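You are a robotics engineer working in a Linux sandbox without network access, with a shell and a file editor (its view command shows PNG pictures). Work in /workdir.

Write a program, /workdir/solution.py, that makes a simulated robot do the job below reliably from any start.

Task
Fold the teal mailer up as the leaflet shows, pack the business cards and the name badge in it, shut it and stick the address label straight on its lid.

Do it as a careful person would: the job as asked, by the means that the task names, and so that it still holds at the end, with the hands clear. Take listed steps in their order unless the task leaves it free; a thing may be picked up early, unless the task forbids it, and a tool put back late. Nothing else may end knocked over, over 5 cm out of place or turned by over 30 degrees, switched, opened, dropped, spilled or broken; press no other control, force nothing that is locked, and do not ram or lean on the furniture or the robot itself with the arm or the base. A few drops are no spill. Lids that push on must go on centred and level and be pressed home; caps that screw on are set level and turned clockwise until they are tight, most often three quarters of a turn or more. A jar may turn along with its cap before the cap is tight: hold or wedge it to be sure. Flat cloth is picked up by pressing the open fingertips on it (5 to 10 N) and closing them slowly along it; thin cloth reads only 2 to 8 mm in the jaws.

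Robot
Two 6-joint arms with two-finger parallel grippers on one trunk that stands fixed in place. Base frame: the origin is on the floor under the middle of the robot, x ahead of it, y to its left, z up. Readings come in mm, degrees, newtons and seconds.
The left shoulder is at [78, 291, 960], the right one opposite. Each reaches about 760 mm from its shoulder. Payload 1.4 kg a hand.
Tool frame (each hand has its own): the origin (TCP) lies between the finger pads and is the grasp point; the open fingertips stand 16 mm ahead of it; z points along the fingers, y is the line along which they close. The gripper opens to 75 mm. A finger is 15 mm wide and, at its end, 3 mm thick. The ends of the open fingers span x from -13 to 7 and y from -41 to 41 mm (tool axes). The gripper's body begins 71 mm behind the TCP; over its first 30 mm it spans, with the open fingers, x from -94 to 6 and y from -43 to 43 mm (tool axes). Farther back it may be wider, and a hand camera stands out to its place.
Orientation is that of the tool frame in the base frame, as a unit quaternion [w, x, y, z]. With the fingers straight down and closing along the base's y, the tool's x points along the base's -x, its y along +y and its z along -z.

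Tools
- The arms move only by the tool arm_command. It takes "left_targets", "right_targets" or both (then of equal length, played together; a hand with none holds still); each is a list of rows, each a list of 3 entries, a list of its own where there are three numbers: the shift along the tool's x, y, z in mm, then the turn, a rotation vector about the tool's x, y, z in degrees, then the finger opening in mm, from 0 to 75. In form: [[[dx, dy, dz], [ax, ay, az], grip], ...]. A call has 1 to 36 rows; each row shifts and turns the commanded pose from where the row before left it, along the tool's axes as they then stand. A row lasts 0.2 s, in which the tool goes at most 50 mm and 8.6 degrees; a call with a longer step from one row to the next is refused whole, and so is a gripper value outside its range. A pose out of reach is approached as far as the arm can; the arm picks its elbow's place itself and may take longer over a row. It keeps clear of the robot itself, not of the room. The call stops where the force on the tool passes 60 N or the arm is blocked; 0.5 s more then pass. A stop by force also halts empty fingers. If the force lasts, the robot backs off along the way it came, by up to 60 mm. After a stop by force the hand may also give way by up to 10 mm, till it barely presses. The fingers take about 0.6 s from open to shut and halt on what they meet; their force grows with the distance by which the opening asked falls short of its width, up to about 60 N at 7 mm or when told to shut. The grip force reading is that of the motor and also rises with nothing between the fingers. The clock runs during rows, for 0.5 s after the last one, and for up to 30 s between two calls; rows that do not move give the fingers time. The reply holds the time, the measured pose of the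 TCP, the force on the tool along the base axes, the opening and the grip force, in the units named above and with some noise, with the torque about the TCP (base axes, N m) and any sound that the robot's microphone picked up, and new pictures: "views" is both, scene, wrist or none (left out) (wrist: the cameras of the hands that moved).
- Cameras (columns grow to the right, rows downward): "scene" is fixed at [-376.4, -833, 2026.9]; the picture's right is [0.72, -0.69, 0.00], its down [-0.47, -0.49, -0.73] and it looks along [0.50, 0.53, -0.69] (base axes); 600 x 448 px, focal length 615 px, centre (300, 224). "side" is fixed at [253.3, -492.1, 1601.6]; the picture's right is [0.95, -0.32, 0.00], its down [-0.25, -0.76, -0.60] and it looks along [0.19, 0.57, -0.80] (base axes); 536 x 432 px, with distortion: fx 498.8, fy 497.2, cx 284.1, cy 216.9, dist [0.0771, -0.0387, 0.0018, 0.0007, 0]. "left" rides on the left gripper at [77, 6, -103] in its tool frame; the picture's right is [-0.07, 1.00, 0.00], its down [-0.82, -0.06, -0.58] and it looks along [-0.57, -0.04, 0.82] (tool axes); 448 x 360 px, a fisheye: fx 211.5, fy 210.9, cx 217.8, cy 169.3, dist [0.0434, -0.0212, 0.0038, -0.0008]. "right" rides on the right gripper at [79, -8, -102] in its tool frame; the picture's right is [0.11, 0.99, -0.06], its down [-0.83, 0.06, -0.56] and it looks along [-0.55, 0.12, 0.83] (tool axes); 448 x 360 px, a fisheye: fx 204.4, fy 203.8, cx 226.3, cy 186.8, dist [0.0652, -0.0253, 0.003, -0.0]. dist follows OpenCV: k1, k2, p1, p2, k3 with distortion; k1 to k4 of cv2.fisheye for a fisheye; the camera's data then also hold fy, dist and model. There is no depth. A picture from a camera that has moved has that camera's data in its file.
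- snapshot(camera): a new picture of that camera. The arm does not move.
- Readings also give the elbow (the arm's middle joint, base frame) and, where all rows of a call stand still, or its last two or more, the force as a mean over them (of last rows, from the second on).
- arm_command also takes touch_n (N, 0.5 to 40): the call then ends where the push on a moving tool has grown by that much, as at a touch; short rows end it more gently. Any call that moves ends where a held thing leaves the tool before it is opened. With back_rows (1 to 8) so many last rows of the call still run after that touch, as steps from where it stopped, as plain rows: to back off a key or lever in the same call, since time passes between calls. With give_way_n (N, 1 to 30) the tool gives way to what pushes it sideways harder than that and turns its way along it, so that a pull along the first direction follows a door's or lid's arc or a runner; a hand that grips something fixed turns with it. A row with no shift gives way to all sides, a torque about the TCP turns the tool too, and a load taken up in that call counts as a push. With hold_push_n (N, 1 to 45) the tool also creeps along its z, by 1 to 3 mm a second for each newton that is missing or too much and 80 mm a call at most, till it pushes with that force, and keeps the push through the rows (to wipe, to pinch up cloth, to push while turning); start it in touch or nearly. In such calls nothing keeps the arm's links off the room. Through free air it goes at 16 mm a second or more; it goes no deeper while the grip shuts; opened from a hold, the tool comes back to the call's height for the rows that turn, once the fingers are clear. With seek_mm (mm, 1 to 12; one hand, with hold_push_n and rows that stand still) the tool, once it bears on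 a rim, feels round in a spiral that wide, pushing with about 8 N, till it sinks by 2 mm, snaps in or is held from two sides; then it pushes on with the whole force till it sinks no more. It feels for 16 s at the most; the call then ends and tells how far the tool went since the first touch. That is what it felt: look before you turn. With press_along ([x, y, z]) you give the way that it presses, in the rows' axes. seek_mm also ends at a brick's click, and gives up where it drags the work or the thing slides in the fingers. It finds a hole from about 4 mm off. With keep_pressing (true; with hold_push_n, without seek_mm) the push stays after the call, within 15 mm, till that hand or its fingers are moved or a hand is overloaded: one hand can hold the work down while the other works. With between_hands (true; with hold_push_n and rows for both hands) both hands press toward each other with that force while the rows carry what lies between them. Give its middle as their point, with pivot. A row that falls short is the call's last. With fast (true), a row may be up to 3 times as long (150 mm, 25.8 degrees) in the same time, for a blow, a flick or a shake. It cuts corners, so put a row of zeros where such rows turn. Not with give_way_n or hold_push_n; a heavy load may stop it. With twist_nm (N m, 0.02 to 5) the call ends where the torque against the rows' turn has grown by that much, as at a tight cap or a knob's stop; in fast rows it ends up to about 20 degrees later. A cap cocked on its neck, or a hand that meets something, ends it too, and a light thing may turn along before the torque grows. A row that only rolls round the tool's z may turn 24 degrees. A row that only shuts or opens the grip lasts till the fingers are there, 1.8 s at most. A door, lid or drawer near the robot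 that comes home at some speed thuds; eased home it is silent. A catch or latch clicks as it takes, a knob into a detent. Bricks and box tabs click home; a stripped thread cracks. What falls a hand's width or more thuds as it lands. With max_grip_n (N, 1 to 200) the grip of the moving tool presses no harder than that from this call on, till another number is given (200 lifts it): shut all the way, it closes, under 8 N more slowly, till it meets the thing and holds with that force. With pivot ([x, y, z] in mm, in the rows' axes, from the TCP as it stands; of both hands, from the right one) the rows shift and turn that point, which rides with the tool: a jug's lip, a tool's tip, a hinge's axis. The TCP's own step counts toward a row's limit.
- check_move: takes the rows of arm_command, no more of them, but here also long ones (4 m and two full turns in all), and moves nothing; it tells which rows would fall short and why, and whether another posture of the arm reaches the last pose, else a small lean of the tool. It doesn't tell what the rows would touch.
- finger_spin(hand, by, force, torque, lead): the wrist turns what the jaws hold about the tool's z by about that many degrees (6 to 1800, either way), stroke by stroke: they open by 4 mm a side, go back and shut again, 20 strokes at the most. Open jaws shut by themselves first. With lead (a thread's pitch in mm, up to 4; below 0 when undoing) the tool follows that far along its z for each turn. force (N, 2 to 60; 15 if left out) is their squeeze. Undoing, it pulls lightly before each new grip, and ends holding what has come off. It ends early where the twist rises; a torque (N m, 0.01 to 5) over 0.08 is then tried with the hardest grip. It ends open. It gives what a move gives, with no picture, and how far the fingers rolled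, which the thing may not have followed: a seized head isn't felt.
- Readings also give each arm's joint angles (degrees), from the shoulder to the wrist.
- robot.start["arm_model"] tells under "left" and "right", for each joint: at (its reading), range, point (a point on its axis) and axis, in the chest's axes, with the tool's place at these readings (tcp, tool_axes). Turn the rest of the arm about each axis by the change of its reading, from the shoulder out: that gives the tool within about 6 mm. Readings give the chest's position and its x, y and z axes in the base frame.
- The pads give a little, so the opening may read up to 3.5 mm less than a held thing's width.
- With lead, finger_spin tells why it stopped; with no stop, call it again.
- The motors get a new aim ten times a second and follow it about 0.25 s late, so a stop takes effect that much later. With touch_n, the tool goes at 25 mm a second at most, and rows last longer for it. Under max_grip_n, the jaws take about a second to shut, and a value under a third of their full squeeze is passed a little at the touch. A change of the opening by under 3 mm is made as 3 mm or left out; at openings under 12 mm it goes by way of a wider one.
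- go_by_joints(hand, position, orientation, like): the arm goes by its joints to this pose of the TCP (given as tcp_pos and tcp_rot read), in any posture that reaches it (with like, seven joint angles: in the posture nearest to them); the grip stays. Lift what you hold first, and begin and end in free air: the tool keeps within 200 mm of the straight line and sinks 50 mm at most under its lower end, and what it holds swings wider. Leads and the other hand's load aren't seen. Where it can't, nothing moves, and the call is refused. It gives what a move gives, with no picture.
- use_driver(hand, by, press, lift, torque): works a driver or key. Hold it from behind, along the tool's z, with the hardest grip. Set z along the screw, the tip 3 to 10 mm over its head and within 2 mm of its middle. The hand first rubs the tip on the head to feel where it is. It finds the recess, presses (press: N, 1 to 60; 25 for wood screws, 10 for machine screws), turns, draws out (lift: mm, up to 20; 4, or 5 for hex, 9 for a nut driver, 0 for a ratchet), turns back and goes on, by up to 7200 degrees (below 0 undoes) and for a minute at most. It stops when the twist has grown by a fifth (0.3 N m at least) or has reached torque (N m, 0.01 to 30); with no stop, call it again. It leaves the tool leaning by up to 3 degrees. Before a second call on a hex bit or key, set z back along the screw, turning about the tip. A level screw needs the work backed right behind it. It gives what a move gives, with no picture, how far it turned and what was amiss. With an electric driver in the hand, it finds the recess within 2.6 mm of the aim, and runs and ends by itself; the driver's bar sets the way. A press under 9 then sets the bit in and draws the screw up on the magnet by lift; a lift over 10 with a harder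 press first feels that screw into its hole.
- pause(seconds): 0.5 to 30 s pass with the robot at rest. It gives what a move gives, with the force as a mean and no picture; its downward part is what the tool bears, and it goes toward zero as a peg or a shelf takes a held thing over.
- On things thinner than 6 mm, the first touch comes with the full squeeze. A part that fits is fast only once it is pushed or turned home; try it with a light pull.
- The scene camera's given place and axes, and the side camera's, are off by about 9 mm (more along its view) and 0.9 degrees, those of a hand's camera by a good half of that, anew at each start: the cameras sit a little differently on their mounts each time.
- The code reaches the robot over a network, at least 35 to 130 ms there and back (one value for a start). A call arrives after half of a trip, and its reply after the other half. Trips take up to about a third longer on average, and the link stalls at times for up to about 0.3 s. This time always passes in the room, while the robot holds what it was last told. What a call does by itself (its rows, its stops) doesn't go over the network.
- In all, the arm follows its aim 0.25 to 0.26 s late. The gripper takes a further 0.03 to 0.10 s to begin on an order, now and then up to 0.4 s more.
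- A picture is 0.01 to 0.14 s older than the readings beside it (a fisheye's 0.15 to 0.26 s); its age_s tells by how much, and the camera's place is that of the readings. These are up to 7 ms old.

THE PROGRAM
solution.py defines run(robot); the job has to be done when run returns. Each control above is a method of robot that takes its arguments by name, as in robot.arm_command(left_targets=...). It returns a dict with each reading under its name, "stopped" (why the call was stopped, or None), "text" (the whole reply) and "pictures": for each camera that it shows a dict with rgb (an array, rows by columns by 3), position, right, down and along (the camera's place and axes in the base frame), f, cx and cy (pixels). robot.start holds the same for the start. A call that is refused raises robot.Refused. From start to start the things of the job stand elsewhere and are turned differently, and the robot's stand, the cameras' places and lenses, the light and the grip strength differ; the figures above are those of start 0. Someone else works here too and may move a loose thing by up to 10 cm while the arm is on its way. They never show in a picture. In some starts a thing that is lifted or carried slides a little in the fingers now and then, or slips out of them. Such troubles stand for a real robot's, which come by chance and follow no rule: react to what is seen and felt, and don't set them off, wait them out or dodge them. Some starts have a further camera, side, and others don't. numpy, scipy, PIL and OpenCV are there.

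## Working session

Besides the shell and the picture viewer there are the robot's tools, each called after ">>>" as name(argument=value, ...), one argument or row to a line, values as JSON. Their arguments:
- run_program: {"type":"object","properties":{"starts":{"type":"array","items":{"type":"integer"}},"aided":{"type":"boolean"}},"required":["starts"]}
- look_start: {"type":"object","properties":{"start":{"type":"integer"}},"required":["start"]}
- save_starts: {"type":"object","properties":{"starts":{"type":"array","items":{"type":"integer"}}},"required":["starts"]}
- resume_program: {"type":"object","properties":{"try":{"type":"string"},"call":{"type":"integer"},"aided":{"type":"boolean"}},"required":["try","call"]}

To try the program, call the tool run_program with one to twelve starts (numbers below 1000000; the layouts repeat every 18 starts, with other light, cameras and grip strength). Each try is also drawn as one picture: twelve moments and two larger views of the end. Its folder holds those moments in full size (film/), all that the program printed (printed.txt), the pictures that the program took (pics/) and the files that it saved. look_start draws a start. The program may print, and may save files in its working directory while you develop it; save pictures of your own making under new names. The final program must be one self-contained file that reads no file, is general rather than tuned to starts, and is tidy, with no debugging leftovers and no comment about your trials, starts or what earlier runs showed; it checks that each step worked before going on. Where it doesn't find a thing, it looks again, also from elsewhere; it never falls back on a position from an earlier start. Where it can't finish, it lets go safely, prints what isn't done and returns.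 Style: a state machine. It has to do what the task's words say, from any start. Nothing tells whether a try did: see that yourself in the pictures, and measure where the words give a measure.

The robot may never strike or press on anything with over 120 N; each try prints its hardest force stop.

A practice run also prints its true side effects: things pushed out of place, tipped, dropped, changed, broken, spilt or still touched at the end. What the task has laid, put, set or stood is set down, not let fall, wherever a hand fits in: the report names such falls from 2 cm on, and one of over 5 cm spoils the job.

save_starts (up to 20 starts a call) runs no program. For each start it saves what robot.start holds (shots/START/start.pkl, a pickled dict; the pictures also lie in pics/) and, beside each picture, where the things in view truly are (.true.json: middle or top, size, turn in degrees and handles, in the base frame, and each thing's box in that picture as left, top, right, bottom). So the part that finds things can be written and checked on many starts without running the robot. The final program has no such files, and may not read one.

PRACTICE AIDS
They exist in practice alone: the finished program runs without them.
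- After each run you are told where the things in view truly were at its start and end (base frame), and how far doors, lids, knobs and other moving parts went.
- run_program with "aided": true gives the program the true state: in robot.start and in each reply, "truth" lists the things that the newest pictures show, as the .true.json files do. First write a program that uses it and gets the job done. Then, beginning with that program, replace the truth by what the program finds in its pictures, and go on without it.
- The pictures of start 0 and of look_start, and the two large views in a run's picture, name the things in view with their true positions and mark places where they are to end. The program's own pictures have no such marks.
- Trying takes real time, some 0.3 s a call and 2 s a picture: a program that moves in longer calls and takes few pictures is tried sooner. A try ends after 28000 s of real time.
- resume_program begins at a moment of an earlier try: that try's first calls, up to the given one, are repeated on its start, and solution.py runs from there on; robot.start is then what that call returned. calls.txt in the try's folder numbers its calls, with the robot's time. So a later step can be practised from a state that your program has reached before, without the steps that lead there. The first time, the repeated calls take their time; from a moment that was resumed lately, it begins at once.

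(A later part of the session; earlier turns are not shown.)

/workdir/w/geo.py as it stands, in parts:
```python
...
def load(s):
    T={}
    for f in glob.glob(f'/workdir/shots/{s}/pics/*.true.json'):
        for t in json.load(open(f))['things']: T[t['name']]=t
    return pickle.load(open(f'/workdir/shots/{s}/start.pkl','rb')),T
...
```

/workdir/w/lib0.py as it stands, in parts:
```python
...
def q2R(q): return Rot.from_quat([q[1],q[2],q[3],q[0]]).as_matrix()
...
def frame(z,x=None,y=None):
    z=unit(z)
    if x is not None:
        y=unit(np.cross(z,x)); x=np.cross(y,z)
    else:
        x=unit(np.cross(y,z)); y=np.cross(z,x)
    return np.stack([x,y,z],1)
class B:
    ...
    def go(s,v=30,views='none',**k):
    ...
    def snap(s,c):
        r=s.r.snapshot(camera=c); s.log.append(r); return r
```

>>> run_program(
  starts=[12],
  aided=true,
)

```text
start 12: the program ran to its end; ended at 22 s after 12 calls; force stops 0; side effects: none; picture: runs/002_start12/film.png
truly, at the start (base frame, mm): teal mailer middle [423.0, -19.0, 758.0], turned -85.0 degrees; business cards middle [555.0, -256.0, 767.0], turned -146.0 degrees; teal mailer inside top [427.0, -19.0, 759.0], turned -85.0 degrees; name badge middle [410.0, -282.0, 765.0], turned 55.0 degrees; address label middle [616.0, 239.0, 833.0], turned -124.0 degrees; name slat middle [331.0, -508.0, 774.0], turned -96.0 degrees; name slat middle [369.0, -512.0, 774.0], turned -96.0 degrees; teal mailer left front ear middle [331.0, 96.0, 758.0], turned to -0.0 degrees (shut 90.0, open 0.0); name slat middle [407.0, -516.0, 774.0], turned -96.0 degrees; teal mailer front wall middle [340.0, -26.0, 758.0], turned to 0.0 degrees (shut 90.0, open 0.0); slat holder middle [426.0, -518.0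, 764.0], turned -96.0 degrees; name slat middle [445.0, -520.0, 774.0], turned -96.0 degrees; teal mailer left outer wall middle [412.0, 111.0, 758.0], turned to 0.0 degrees (shut 90.0, open 0.0); teal mailer left wall top middle [409.0, 142.0, 758.0], turned to 0.0 degrees (shut 90.0, open 0.0); teal mailer left inner wall middle [407.0, 172.0, 758.0], turned to 0.0 degrees (shut 90.0, open 0.0); name slat middle [483.0, -525.0, 774.0], turned -96.0 degrees
truly, at the end (base frame, mm): teal mailer middle [423.0, -19.0, 758.0], turned -85.0 degrees; business cards middle [555.0, -256.0, 767.0], turned -146.0 degrees; teal mailer inside top [427.0, -19.0, 759.0], turned -85.0 degrees; name badge middle [410.0, -282.0, 765.0], turned 55.0 degrees; address label middle [616.0, 239.0, 833.0], turned -124.0 degrees; teal mailer left outer wall middle [412.0, 111.0, 758.0], turned to 0.0 degrees (shut 90.0, open 0.0); teal mailer left wall top middle [409.0, 142.0, 758.0], turned to 0.0 degrees (shut 90.0, open 0.0); teal mailer left inner wall middle [407.0, 172.0, 758.0], turned to 0.0 degrees (shut 90.0, open 0.0); teal mailer left front ear middle [331.0, 96.0, 758.0], turned to -0.0 degrees (shut 90.0, open 0.0); teal mailer left back ear middle [495.0, 110.0, 758.0], turned to 0.0 degrees (shut 90.0, open 0.0); teal mailer front wall middle [340.0, -26.0, 758.0], turned to 0.0 degrees (shut 90.0, open 0.0); teal mailer back wall middle [507.0, -12.0, 758.0], turned to -0.0 degrees (shut 90.0, open 0.0); teal mailer left lid wing middle [581.0, 109.0, 758.0], turned to 0.0 degrees (shut 90.0, open 0.0); teal mailer right front ear middle [352.0, -148.0, 758.0], turned to -0.0 degrees (shut 90.0, open 0.0); teal mailer right outer wall middle [434.0, -148.0, 758.0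], turned to 0.0 degrees (shut 90.0, open 0.0); teal mailer lid middle [590.0, -5.0, 758.0], turned to -0.0 degrees (shut 90.0, open 0.0)
truly, parts that move: teal mailer left front ear turns from 90 (shut) to 0 (open) degrees: -0 at the start, -0 to -0 on the way, -0 at the end; teal mailer front wall turns from 90 (shut) to 0 (open) degrees: 0 at the start, 0 to 0 on the way, 0 at the end; teal mailer left outer wall turns from 90 (shut) to 0 (open) degrees: 0 at the start, 0 to 0 on the way, 0 at the end; teal mailer left wall top turns from 90 (shut) to 0 (open) degrees: 0 at the start, 0 to 0 on the way, 0 at the end; teal mailer left inner wall turns from 90 (shut) to 0 (open) degrees: 0 at the start, 0 to 0 on the way, 0 at the end; teal mailer left lid wing turns from 90 (shut) to 0 (open) degrees: 0 at the start, 0 to 0 on the way, 0 at the end; teal mailer left back ear turns from 90 (shut) to 0 (open) degrees: 0 at the start, 0 to 0 on the way, 0 at the end; teal mailer lid turns from 90 (shut) to 0 (open) degrees: -0 at the start, -0 to -0 on the way, -0 at the end
 0.09, 0.0], 'pivot': [409.0, 144.0, 758.0], 'now': 0.0, 'shut_open': [90.0, 0.0]}, {'name': 'teal mailer left front ear', 'centre': [331.0, 96.0, 758.0], 'handles': [[333.0, 115.0, 758.0]], 'moves': 'turns', 'axis': [1.0, 0.09, 0.0], 'pivot': [331.0, 72.0, 758.0], 'now': -0.0, 'shut_open': [90.0, 0.0]}, {'name': 'teal mailer left back ear', 'centre': [495.0, 110.0, 758.0], 'handles': [[489.0, 129.0, 758.0]], 'moves': 'turns', 'axis': [1.0, 0.09, 0.0], 'pivot': [499.0, 86.0, 758.0], 'now': 0.0, 'shut_open': [90.0, 0.0]}, {'name': 'teal mailer front wall', 'centre': [340.0, -26.0, 758.0], 'moves': 'turns', 'axis': [-0.09, 1.0, 0.0], 'pivot': [368.0, -24.0, 758.0], 'now': 0.0, 'shut_open': [90.0,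 0.0]}, {'name': 'teal mailer back wall', 'centre': [507.0, -12.0, 758.0], 'moves': 'turns', 'axis': [0.09, -1.0, 0.0], 'pivot': [478.0, -14.0, 758.0], 'now': -0.0, 'shut_open': [90.0, 0.0]}, {'name': 'teal mailer left lid wing', 'centre': [581.0, 109.0, 758.0], 'handles': [[591.0, 130.0, 758.0]], 'moves': 'turns', 'axis': [1.0, 0.09, 0.0], 'pivot': [581.0, 87.0, 758.0], 'now': 0.0, 'shut_open': [90.0, 0.0]}, {'name': 'teal mailer right front ear', 'centre': [352.0, -148.0, 758.0], 'handles': [[357.0, -167.0, 758.0]], 'moves': 'turns', 'axis': [-1.0, -0.09, 0.0], 'pivot': [347.0, -124.0, 758.0], 'now': -0.0, 'shut_open': [90.0, 0.0]}, {'name': 'teal mailer right outer wall', 'centre': [434.0, -148.0, 758.0], 'moves': 'turns', 'axis': [-1.0, -0.09, 0.0], 'pivot': [432.0, -119.0, 758.0], 'now': 0.0, 'shut_open': [90.0, 0.0]}, {'name': 'teal mailer lid', 'centre': [590.0, -5.0, 758.0], 'moves': 'turns', 'axis': [0.09, -1.0, 0.0], 'pivot': [536.0, -9.0, 758.0], 'now': -0.0, 'shut_open': [90.0, 0.0]}], 'pictures': {}}
time_s: 22.1
left_tcp_pos: [400.3, 118.8, 971.7]
left_tcp_rot: [0.003, 0.707, 0.708, 0.0]
left_force: [-0.5, 1.4, 0.8]
left_mean force: [-0.32, 0.39, -0.05]
left_torque: [0.01, 0.02, 0.03]
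left_gripper_width: 35.0
left_gripper_force: 0.0
left_joint angles: [33.5, 31.0, 0.0, 66.9, 81.8, 90.0, -56.4]
left_elbow: [190.1, 213.9, 1185.9]
right_tcp_pos: [373.6, -56.1, 1037.9]
right_tcp_rot: [0.653, -0.31, 0.533, 0.44]
right_force: [-0.4, 0.4, 0.3]
right_mean force: [-0.37, -0.2, 0.24]
right_torque: [0.02, -0.01, -0.05]
right_gripper_width: 75.0
right_gripper_force: 0.0
right_joint angles: [20.0, 4.8, 0.0, 153.9, -87.8, 47.4, 17.0]
right_elbow: [98.8, -286.2, 1222.9]
chest position: [0.0, -0.1, 959.9]
chest axes: [[1.0, 0.0, 0.0], [0.0, 1.0, 0.0], [0.0, 0.0, 1.0]]
```

```bash
cd /workdir; ls runs/* runs/*/*/; cut -c1-400 runs/002_start12/printed.txt; cat runs/002_start12/calls.txt | cut -c1-200
```

```text
runs/002_start12:
calls.txt
film
film.png
log.pkl
pics
printed.txt
solution.py

runs/002_start12/film/:
00_0s.png
01_3s.png
02_3s.png
03_5s.png
04_11s.png
05_15s.png
06_15s.png
07_18s.png
08_19s.png
09_20s.png
10_20s.png
11_22s.png

runs/002_start12/pics/:
000_left.json
000_left.png
000_right.json
000_right.png
000_scene.json
000_scene.png
000_side.json
000_side.png
001_left.json
001_left.png
001_scene.json
001_scene.png
002_left.json
002_left.png
002_scene.json
002_scene.png
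003_left.json
003_left.png
004_left.json
004_left.png
005_left.json
005_left.png
005_scene.json
005_scene.png
006_left.json
006_left.png
006_right.json
006_right.png
006_scene.json
006_scene.png
007_left.json
007_left.png
007_right.json
007_right.png
007_scene.json
007_scene.png
008_left.json
008_left.png
008_right.json
008_right.png
008_scene.json
008_scene.png
009_left.json
009_left.png
009_right.json
009_right.png
009_scene.json
009_scene.png
010_side.json
010_side.png
dict_keys(['stopped', 'text', 'time_s', 'left_tcp_pos', 'left_tcp_rot', 'left_force', 'left_torque', 'left_gripper_width', 'left_gripper_force', 'left_joint angles', 'left_elbow', 'right_tcp_pos', 'right_tcp_rot', 'right_force', 'right_torque', 'right_gripper_width', 'right_gripper_force', 'right_joint angles', 'right_elbow', 'chest position', 'chest axes', 'truth', 'pictures', 'arm_model']) [{'na
left cmd [ 560.  120. 1000.] err [-2.8 -0.9  0.9] rot [-0.   0.3  0.1] F [-2.8, 0.7, -1.5] w 75.0 [22.1, 26.0, 0.0, 77.3, 31.6, 101.8, 19.9] None
time_s: 2.8
left_tcp_pos: [557.2, 119.1, 1000.9]
left_tcp_rot: [0.39, -0.022, 0.919, -0.048]
left_force: [-2.8, 0.7, -1.5]
left_torque: [-0.05, 0.04, 0.0]
left_gripper_width: 75.0
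left_gripper_force: 0.0
left_joint angles: [22.1, 26.0, 0.0, 77.3, 31.6, 101.8, 19.9]
left_elbow: [185.9, 248.9, 1197.1]
right_tcp_pos: [241.1, -486.9, 970.4]
right_tcp_rot: [0.001, 0.0, 1.0, -0.009]
right_force: [0.1, -1.0, 0.2]
right_torque: [-0.02, 0.02, -0.04]
right_gripper_width: 75.0
right_gripper_force: 0.1
right_joint angles: [-39.3, 3.9, 0.0, 102.8, 72.7, 90.7, -39.3]
right_elbow: [89.0, -324.0, 1223.0]
left joints allow a turn about the tool's z of: [140.0, -100.0]
chest position: [0.0, -0.1, 959.9]
chest axes: [[1.0, 0.0, 0.0], [0.0, 1.0, 0.0], [0.0, 0.0, 1.0]] dict_keys(['stopped', 'text', 'time_s', 'left_tcp_pos', 'left_tcp_rot', 'left_force', 'left_torque', 'left_gripper_width', 'left_gripper_force', 'left_joint angles', 'left_elbow', 'right_tcp_pos', 'right_tcp_rot', 'right_force', 'right_torque', 'right_gripper_width', 'right_gripper_force', 'right_joint angles', 'right_elbow', "left jo
left cmd [620.  40. 960.] err [0.9 2.5 0.7] rot [-0.3  0.3  0.1] F [-3.2, 2.9, 1.1] w 75.0 [31.6, 43.3, 0.0, 103.1, -62.4, 115.9, -2.4] None
left cmd [ 700.   90. 1000.] err [-0.8 -1.3  3.1] rot [-0.2 -0.3  0.3] F [-3.1, 0.9, -0.3] w 75.0 [22.5, 46.9, 0.0, 85.0, -48.1, 107.0, -1.7] None
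left cmd [ 680.  -50. 1000.] err [-0.4  1.4  2.9] rot [-0.6 -0.1 -0.1] F [-3.0, 2.8, 0.3] w 75.0 [36.3, 58.7, 0.0, 62.7, -38.2, 120.5, -2.9] None
left cmd [400. 150. 950.] err [ 0.7 -3.8  2. ] rot [-0.2 -0.5 -0.1] F [2.2, 0.0, 0.2] w 75.0 [21.8, 32.0, 0.0, 69.8, 77.7, 90.0, 21.7] None
left cmd [ 400.  150. 1000.] err [ 0.2 -1.3 -9. ] rot [ 0.  -0.2 -0.1] F [-0.5, 1.2, -0.9] w 0.0 [21.5, 33.4, 0.0, 58.7, 87.7, 90.1, 21.4] None
right cmd [ 380.  -30. 1040.] err [ -5.9 -27.6  -1.9] rot [-4.6  6.1 -3.2] F [-1.5, 0.1, 0.3] w 75.0 [19.8, 4.3, 0.0, 154.0, -87.0, 47.6, 16.7] None
left cmd [400. 120. 980.] err [ -0.1  -1.1 -10. ] rot [-0.1 -0.2  0.3] F [2.8, -1.0, 0.7] w 0.0 [33.5, 31.0, 0.0, 67.3, 81.6, 90.0, -56.2] None
right cmd [ 380.  -30. 1040.] err [ -6.1 -26.2  -1.7] rot [-4.4  5.9 -3. ] F [0.5, 0.0, -0.4] w 0.0 [20.0, 4.7, 0.0, 154.0, -87.8, 47.7, 16.9] None
left cmd [400. 120. 980.] err [ 0.1 -1.2 -8.4] rot [-0.1 -0.2  0.3] F [-0.2, -0.1, 0.5] w 75.0 [33.5, 31.0, 0.0, 66.9, 81.8, 90.0, -56.2] None
right cmd [ 380.  -30. 1040.] err [ -6.4 -26.1  -2.1] rot [-4.5  5.9 -2.9] F [-0.5, 0.5, -0.4] w 75.0 [20.0, 4.8, 0.0, 153.9, -87.8, 47.4, 17.0] None
left cmd [400. 120. 980.] err [ 0.3 -1.2 -8.3] rot [-0.2 -0.2  0.1] F [-0.7, 1.8, -0.6] w 35.0 [33.5, 31.0, 0.0, 66.9, 81.8, 90.0, -56.4] None
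right cmd [ 380.  -30. 1040.] err [ -6.4 -26.1  -2.1] rot [-4.5  5.9 -2.9] F [-0.6, -0.4, 0.0] w 75.0 [20.0, 4.8, 0.0, 153.9, -87.8, 47.4, 17.0] None
taken dict_keys(['stopped', 'text', 'taken', 'truth', 'pictures']) 0.3375434875488281
{'stopped': None, 'text': 'left hand would fall short: row 1 (row 1: joint 4 at its end (1 is at the shoulder); short by 459.0 mm and 0.0 degrees; no clear posture reaches the last pose from here)', 'left hand would fall short': 'row 1 (row 1: joint 4 at its end (1 is at the shoulder); short by 459.0 mm and 0.0 degrees; no clear posture reaches the last pose from here)', 'truth': [{'name': 'teal m
time_s: 22.1
left_tcp_pos: [400.3, 118.8, 971.7]
left_tcp_rot: [0.003, 0.707, 0.708, 0.0]
left_force: [-0.5, 1.4, 0.8]
left_mean force: [-0.32, 0.39, -0.05]
left_torque: [0.01, 0.02, 0.03]
left_gripper_width: 35.0
left_gripper_force: 0.0
left_joint angles: [33.5, 31.0, 0.0, 66.9, 81.8, 90.0, -56.4]
left_elbow: [190.1, 213.9, 1185.9]
right_tcp_pos: [373.6, -56.1, 1037.9]
right_tcp_rot: [0.653, -0.31, 0.533, 0.44]
right_force: [-0.4, 0.4, 0.3]
right_mean force: [-0.37, -0.2, 0.24]
right_torque: [0.02, -0.01, -0.05]
right_gripper_width: 75.0
right_gripper_force: 0.0
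right_joint angles: [20.0, 4.8, 0.0, 153.9, -87.8, 47.4, 17.0]
right_elbow: [98.8, -286.2, 1222.9]
chest position: [0.0, -0.1, 959.9]
chest axes: [[1.0, 0.0, 0.0], [0.0, 1.0, 0.0], [0.0, 0.0, 1.0]]
1 2.8 s arm_command
2 4.8 s arm_command
3 6.2 s arm_command
4 7.9 s arm_command
5 10.9 s arm_command
6 14.9 s arm_command
7 18.0 s arm_command
8 19.2 s arm_command
9 20.3 s arm_command
10 20.4 s snapshot
11 20.5 s check_move
12 22.1 s pause
```

View /workdir/runs/002_start12/film.png

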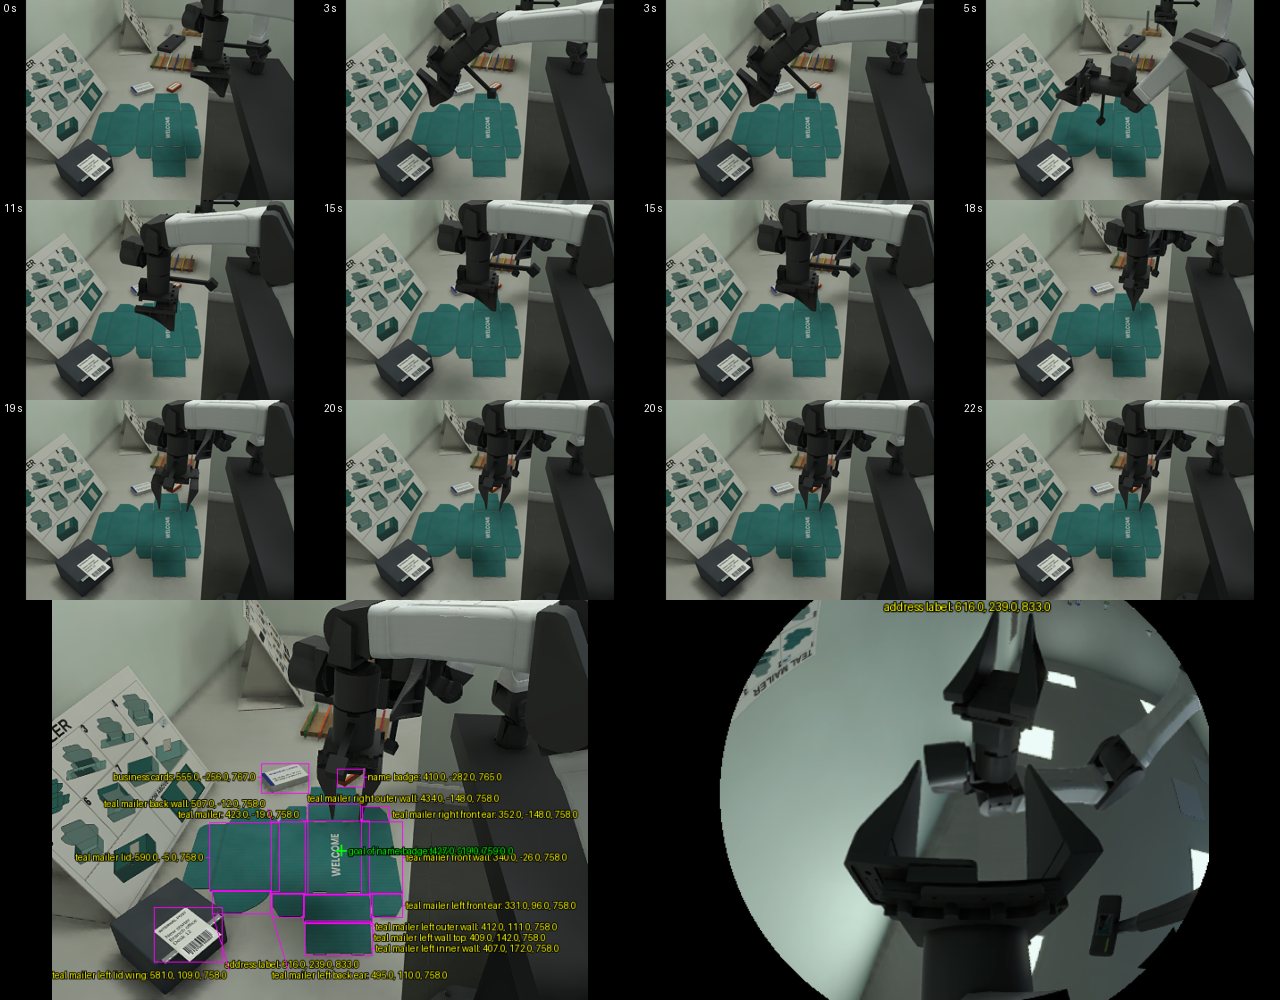

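```bash
cd /workdir; cat > w/m.py <<'E'
#!/usr/bin/env python3
import sys,cv2,numpy as np,os
# m.py scale cols files...
sc=float(sys.argv[1]);cols=int(sys.argv[2]);ims=[]
for f in sys.argv[3:]:
    crop=None
    if ':' in f: f,c=f.split(':');crop=list(map(int,c.split(',')))
    im=cv2.imread(f)
    if crop: im=im[crop[1]:crop[3],crop[0]:crop[2]]
    im=(255*(im/max(1,np.percentile(im,99.5))).clip(0,1)**0.7).astype(np.uint8)
    im=cv2.resize(im,None,fx=sc,fy=sc,interpolation=cv2.INTER_CUBIC if sc>1 else cv2.INTER_AREA)
    cv2.putText(im,os.path.basename(f)[:-4],(3,14),0,.5,(0,255,255),1);ims.append(im)
h=max(i.shape[0] for i in ims);w=max(i.shape[1] for i in ims)
W=np.zeros((h*((len(ims)+cols-1)//cols),w*cols,3),np.uint8)
for k,i in enumerate(ims): W[k//cols*h:k//cols*h+i.shape[0],k%cols*w:k%cols*w+i.shape[1]]=i
cv2.imwrite(os.environ.get('O','/workdir/w/a.png'),W)
E
chmod +x w/m.py; cd runs/002_start12/pics; /workdir/w/m.py 2 2 002_left.png 003_left.png 006_left.png 008_right.png; O=/workdir/w/b.png /workdir/w/m.py 3.5 3 006_right.png:160,0,320,200 007_right.png:160,0,320,200 009_right.png:160,0,320,200 005_scene.png:230,120,420,320 007_scene.png:230,100,400,300 008_scene.png:230,100,400,300
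```

```text
(no output)
```

View /workdir/w/a.png

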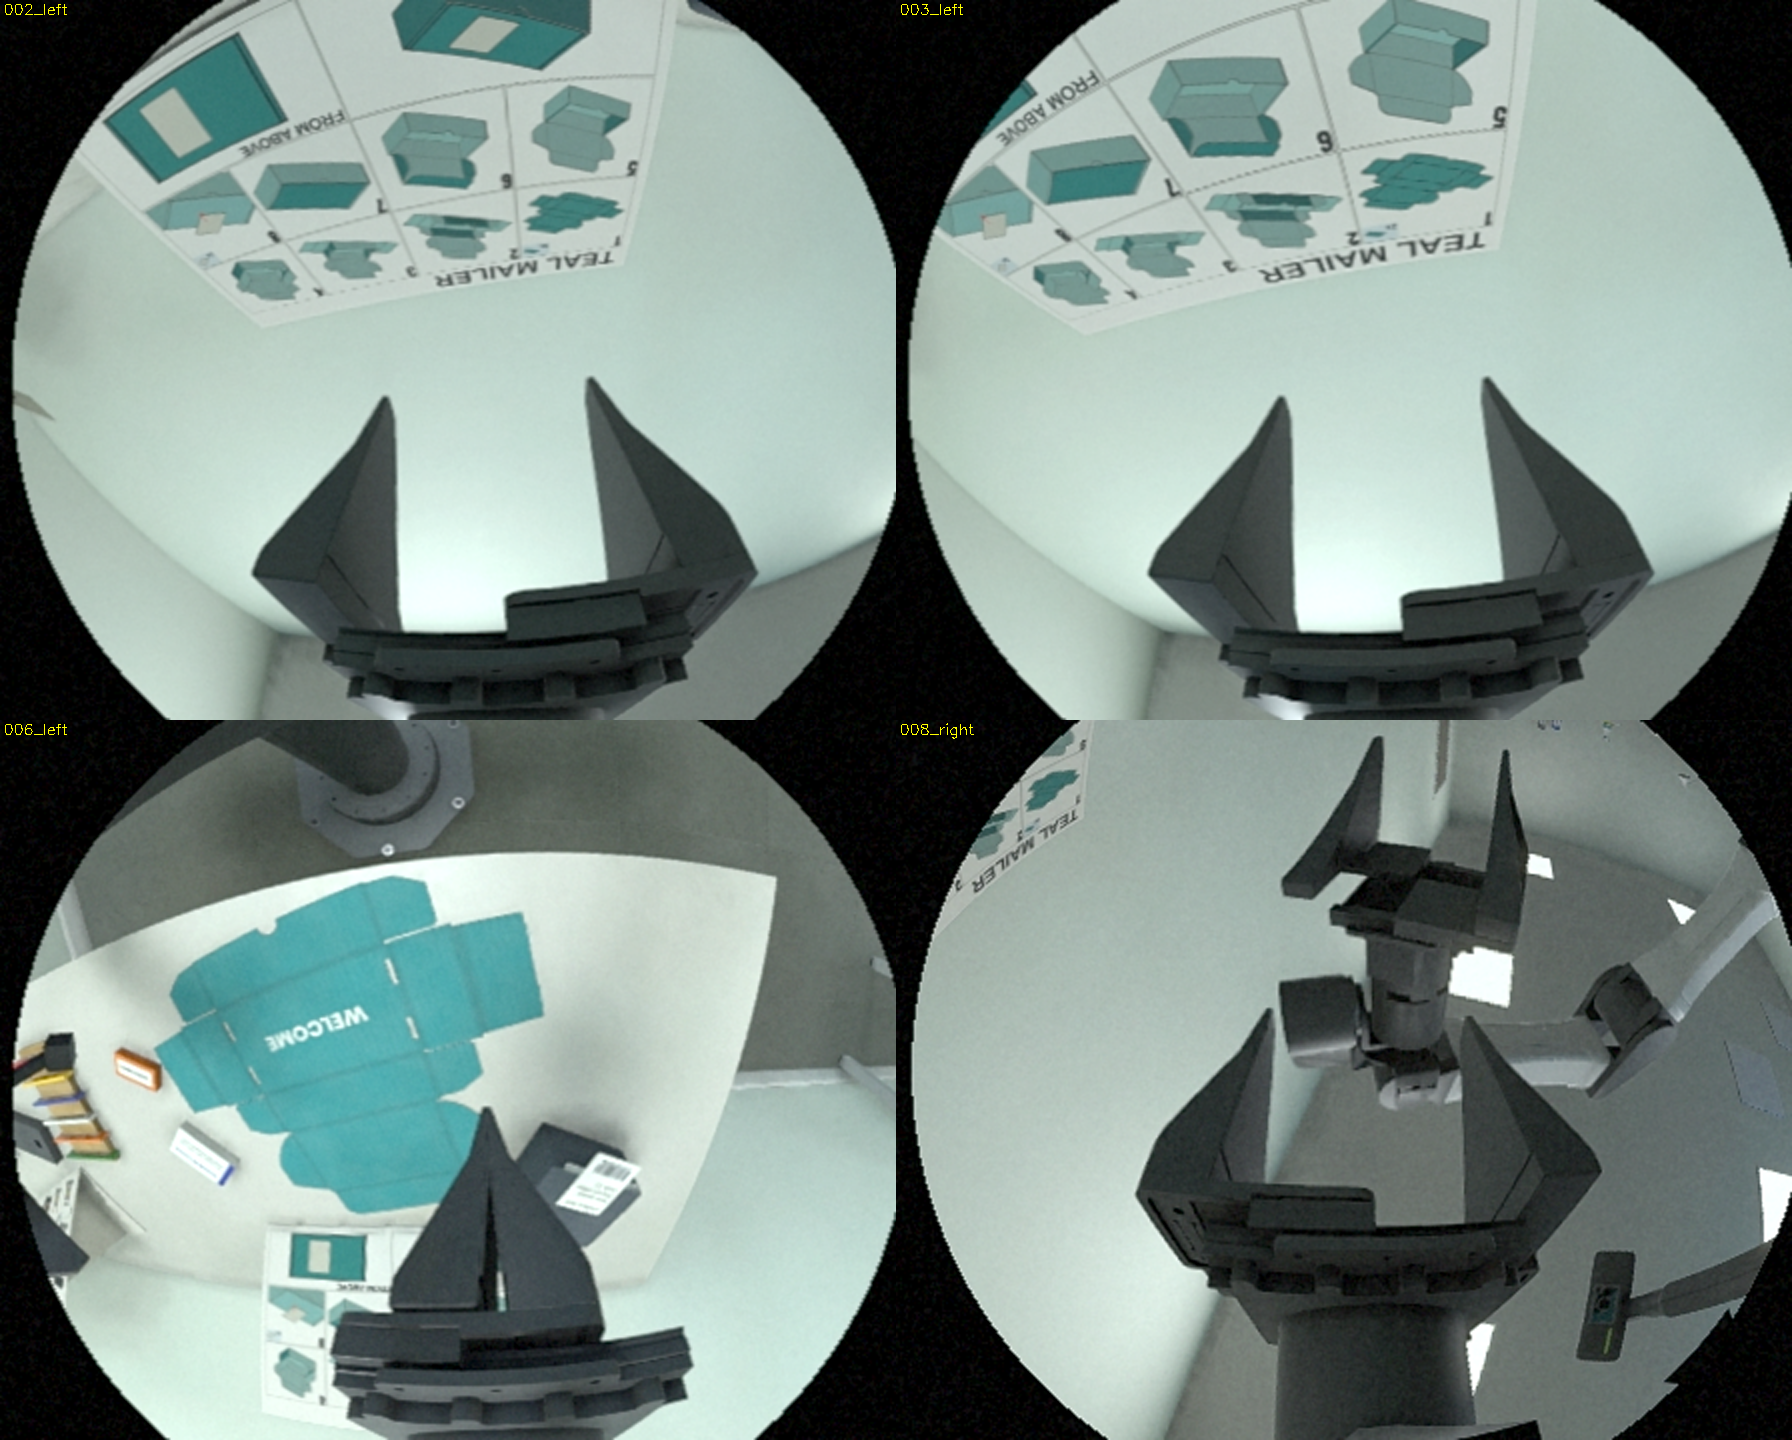

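View /workdir/w/b.png

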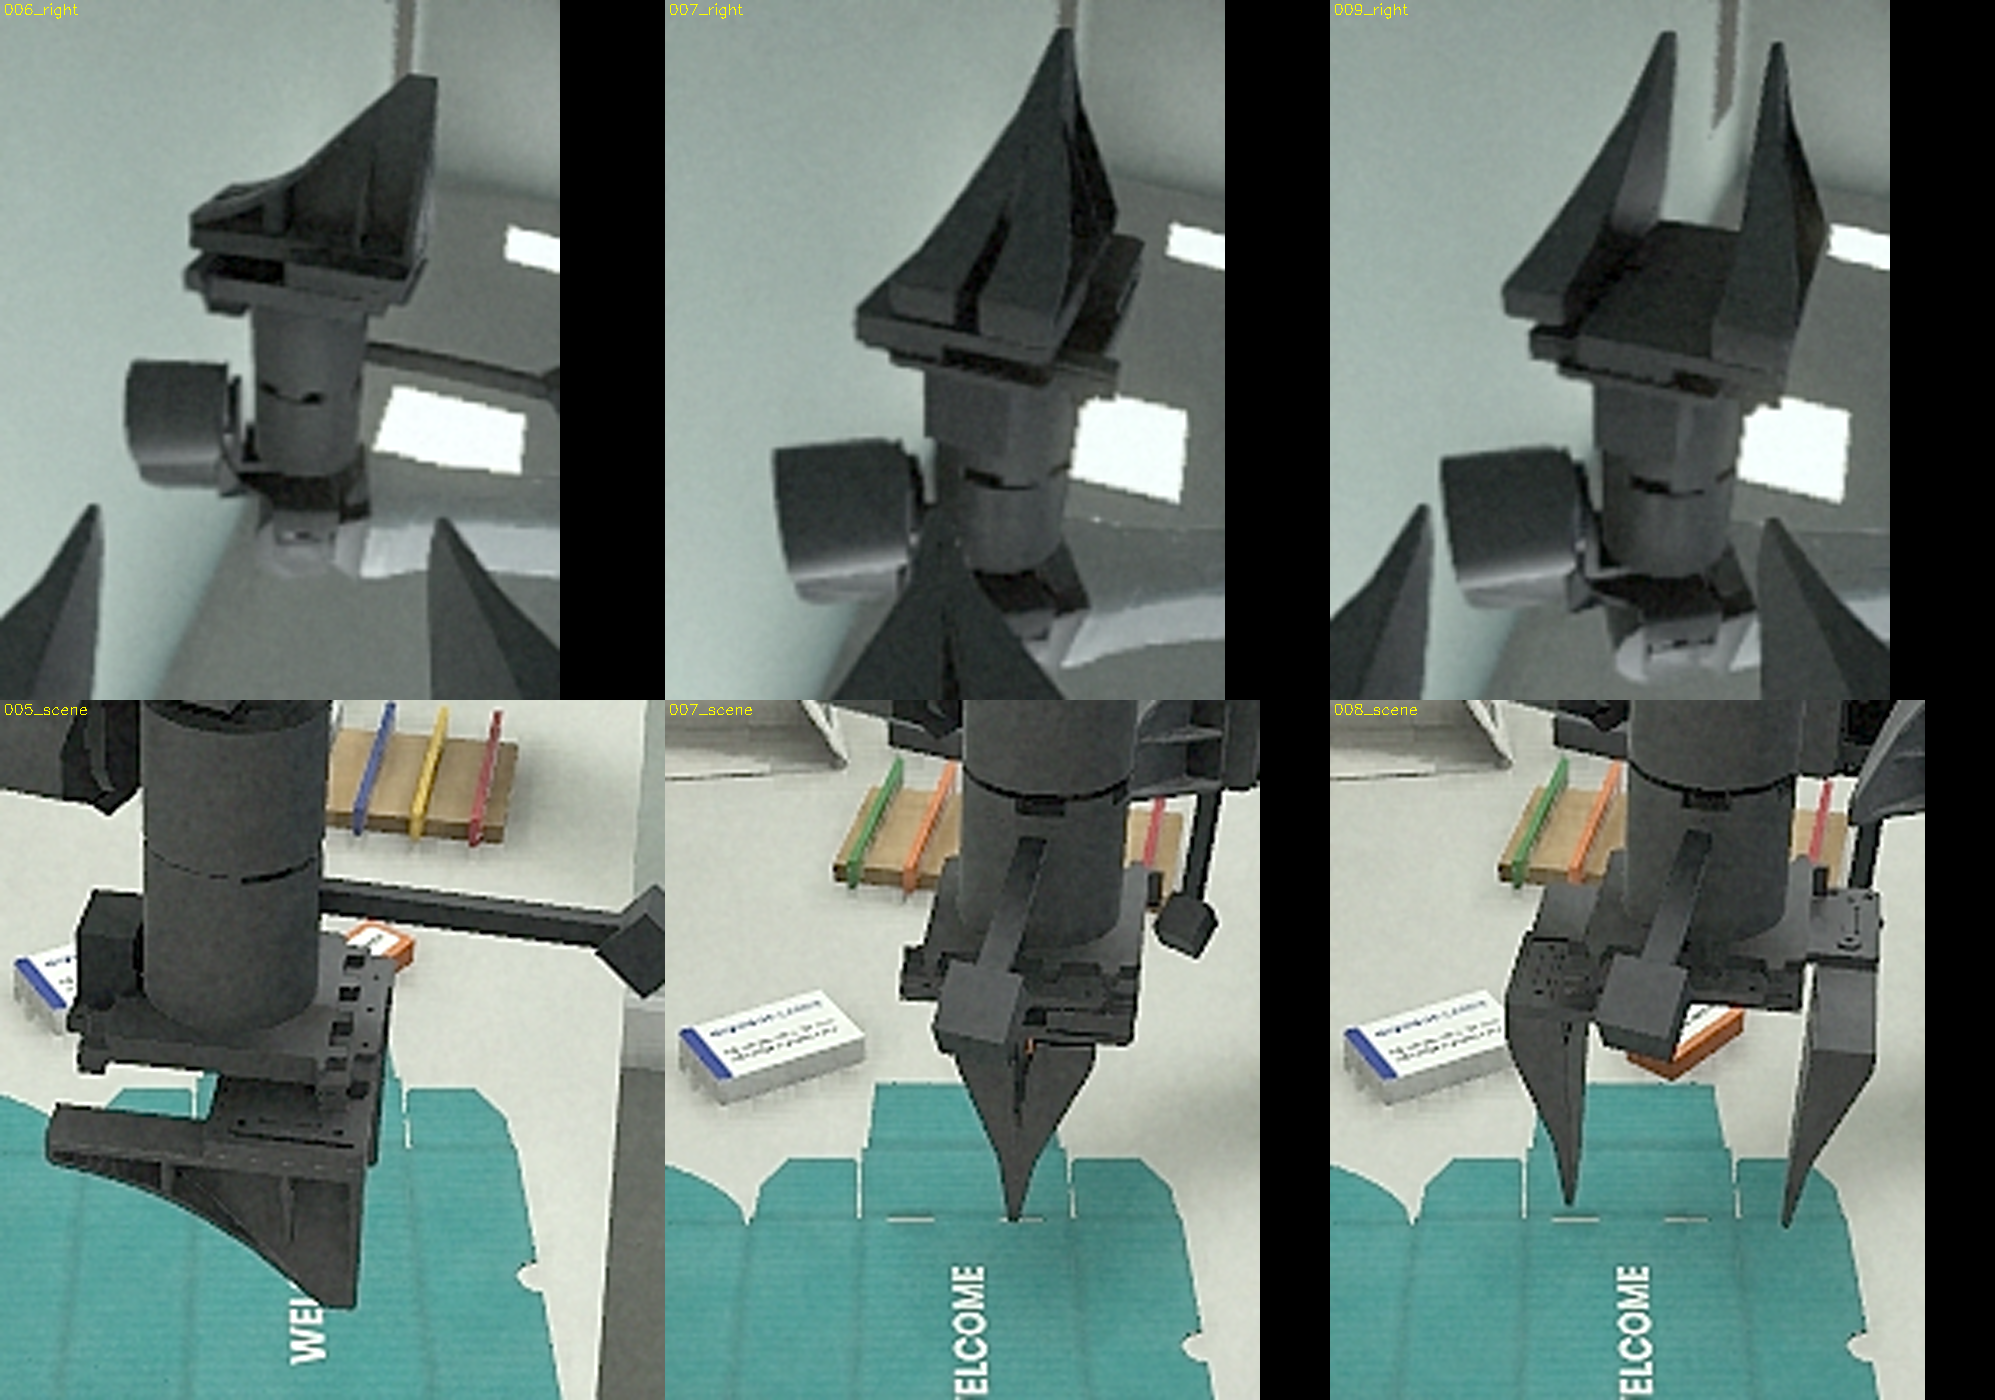

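```bash
cd /workdir; cat > w/kin.py <<'E'
import numpy as np
from scipy.spatial.transform import Rotation as Rot
L1,L2,A2,L3,L4,OX=264.,252.24,np.radians(13.76),74.0,166.3,44.0
LO=np.array([-148,-88,2,-88,2,-118.]);HI=np.array([173,118,175,88,178,118.])
def rz(a): c,s=np.cos(a),np.sin(a); return np.array([[c,-s,0],[s,c,0],[0,0,1]])
def ry(a): c,s=np.cos(a),np.sin(a); return np.array([[c,0,s],[0,1,0],[-s,0,c]])
def rx(a): c,s=np.cos(a),np.sin(a); return np.array([[1,0,0],[0,c,-s],[0,s,c]])
def fk(h,q,full=False):
    s=1 if h=='left' else -1; q=np.radians(q)
    p0=np.array([60,300*s,959.9]);R=rz(-s*q[0]);ax=[np.array([0,0,-s*1.]),R[:,1],R[:,1],R[:,1]]
    p1=p0+20*R[:,0];p2=p1+L1*(R@ry(q[1]))[:,2];p3=p2+L2*(R@ry(q[1]+q[2]-A2))[:,2]
    R=R@ry(q[1]+q[2]+q[3]);p4=p3+L3*R[:,2];ax.append(-s*R[:,0])
    R=R@rx(-s*(q[4]-np.pi/2));ax.append(-s*R[:,2]);R=R@rz(-s*q[5])
    p=p4+L4*R[:,2]+OX*R[:,0]
    return (p,R,np.array([p0,p1,p2,p3,p4,p4]),np.array(ax)) if full else (p,R)
def ik(h,p,R):
    s=1 if h=='left' else -1
    w=p-L4*R[:,2]-OX*R[:,0]-[60,300*s,959.9];a=np.arctan2(w[1],w[0]);M=rz(a).T@R;z=M[:,2]
    phi=np.arctan2(z[0],z[2])%(2*np.pi);b=-np.arcsin(z[1]);c=np.arctan2(M[1,0],M[1,1])
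    u=np.hypot(w[0],w[1])-20-L3*np.sin(phi);v=w[2]-L3*np.cos(phi);d=np.hypot(u,v)
    e=np.arccos(np.clip((d*d-L1*L1-L2*L2)/(2*L1*L2),-1,1));q1=np.arctan2(u,v)-np.arctan2(L2*np.sin(e),L1+L2*np.cos(e))
    q=np.degrees([-s*a,q1,e+A2,phi-q1-e-A2,np.pi/2-s*b,-s*c])
    return q,min((q-LO).min(),(HI-q).min(),(L1+L2-d))
def qof(r,h): return np.delete(r[h+'_joint angles'],2)
E
cd w; python3 -c "
from kin import *; from lib0 import *
for r in pickle.load(open('../runs/002_start12/log.pkl','rb'))[:7]:
  for h in('left','right'):
    p,R=fk(h,qof(r,h)); Rm=q2R(r[h+'_tcp_rot']); print(p-r[h+'_tcp_pos'],np.degrees(Rot.from_matrix(R.T@Rm).as_rotvec()), ik(h,np.array(r[h+'_tcp_pos']),Rm)[0]-qof(r,h))
"; cd ..; cat w/lib0.py w/kin.py > solution.py; cat >> solution.py <<'E'
def run(robot):
    b=B(robot); rng=np.random.default_rng(1); out=[]
    m=[t for t in robot.start['truth'] if t['name']=='teal mailer'][0]; c=np.array(m['centre'])
    D=frame([0,0,-1],x=[-1,0,0])
    t0=time.time()
    park={'left':([250,430,1000],D,75),'right':([250,-430,1000],D,75)}
    b.go(**park,views='both'); first=[robot.start,b.last,b.snap('side')]
    for h,s in(('left',1),('right',-1)):
        n=0
        while n<45:
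            p=np.array([rng.uniform(330,560),c[1]+rng.uniform(-130,130),c[2]+rng.uniform(40,170)])
            a=np.arctan2(p[1]-300*s,p[0]-60)
            R=rz(a)@ry(np.radians(rng.uniform(115,185)))@rx(np.radians(rng.uniform(-40,40)))@rz(np.radians(rng.uniform(-110,110)))
            q,mg=ik(h,p,R)
            if mg<6: continue
            ok=True; rv=Rot.from_matrix(b.R[h].T@R).as_rotvec()
            for f in np.linspace(0.1,1,12):
                pi=b.p[h]+f*(p-b.p[h]);Ri=b.R[h]@Rot.from_rotvec(rv*f).as_matrix()
                if ik(h,pi,Ri)[1]<3 or (pi+Ri@[90,0,-110])[2]<c[2]+70: ok=False
            if not ok: continue
            n+=1
            r=b.go(**{h:(p,R,75 if n%2 else 0)},views='none'); 
            r2=b.go(**{h:(p,R,None)},views='wrist'); out.append((h,p,R,r,r2))
        b.go(**{h:([330,200*s,980],D,75)}); b.go(**{h:park[h]})
    print('real',time.time()-t0)
    pickle.dump((first,out),open('log.pkl','wb'))
    print('.'*1800)
E
```

```text
[-0.1 -0.1 -0.3] [-0.  0. -0.] [-0.   0.  -0.1  0.1  0.   0. ]
[-0.1  0.1 -0.3] [ 0.1 -0.1 -0. ] [ 0.  -0.1  0.  -0.1  0.   0. ]
[-0.1 -0.3  0. ] [ 0.  -0.1 -0.1] [-0.   0.   0.1 -0.1 -0.1  0.1]
[-0.1  0.1 -0.3] [ 0.1 -0.1 -0. ] [ 0.  -0.1  0.  -0.1  0.   0. ]
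[ 0.   0.5 -0.4] [ 0.  -0.1 -0. ] [ 0.   0.  -0.  -0.1  0.  -0. ]
[-0.1  0.1 -0.3] [ 0.1 -0.1 -0. ] [ 0.  -0.1  0.  -0.1  0.   0. ]
[ 0.3  0.3 -0.3] [ 0.1 -0.  -0. ] [ 0.  -0.1  0.1 -0.  -0.1  0. ]
[-0.1  0.1 -0.3] [ 0.1 -0.1 -0. ] [ 0.  -0.1  0.  -0.1  0.   0. ]
[-0.2  0.1 -0.2] [0. 0. 0.] [-0.   0.1 -0.1  0.1 -0.  -0. ]
[-0.1  0.1 -0.3] [ 0.1 -0.1 -0. ] [ 0.  -0.1  0.  -0.1  0.   0. ]
[ 0.4  0.2 -0.2] [ 0. -0.  0.] [ 0.  -0.1  0.1 -0.  -0.   0. ]
[ 0.4 -0.1  0. ] [-0.1  0.   0. ] [-0.  -0.   0.  -0.  -0.1  0. ]
[-0.3  0.2 -0.1] [-0.2 -0.  -0. ] [ 0.  -0.1  0.  -0.1  0.1  0. ]
[ 0.1 -0.3  0.1] [-0.1  0.   0.1] [ 0.   0.1 -0.1  0.  -0.1  0.1]
```

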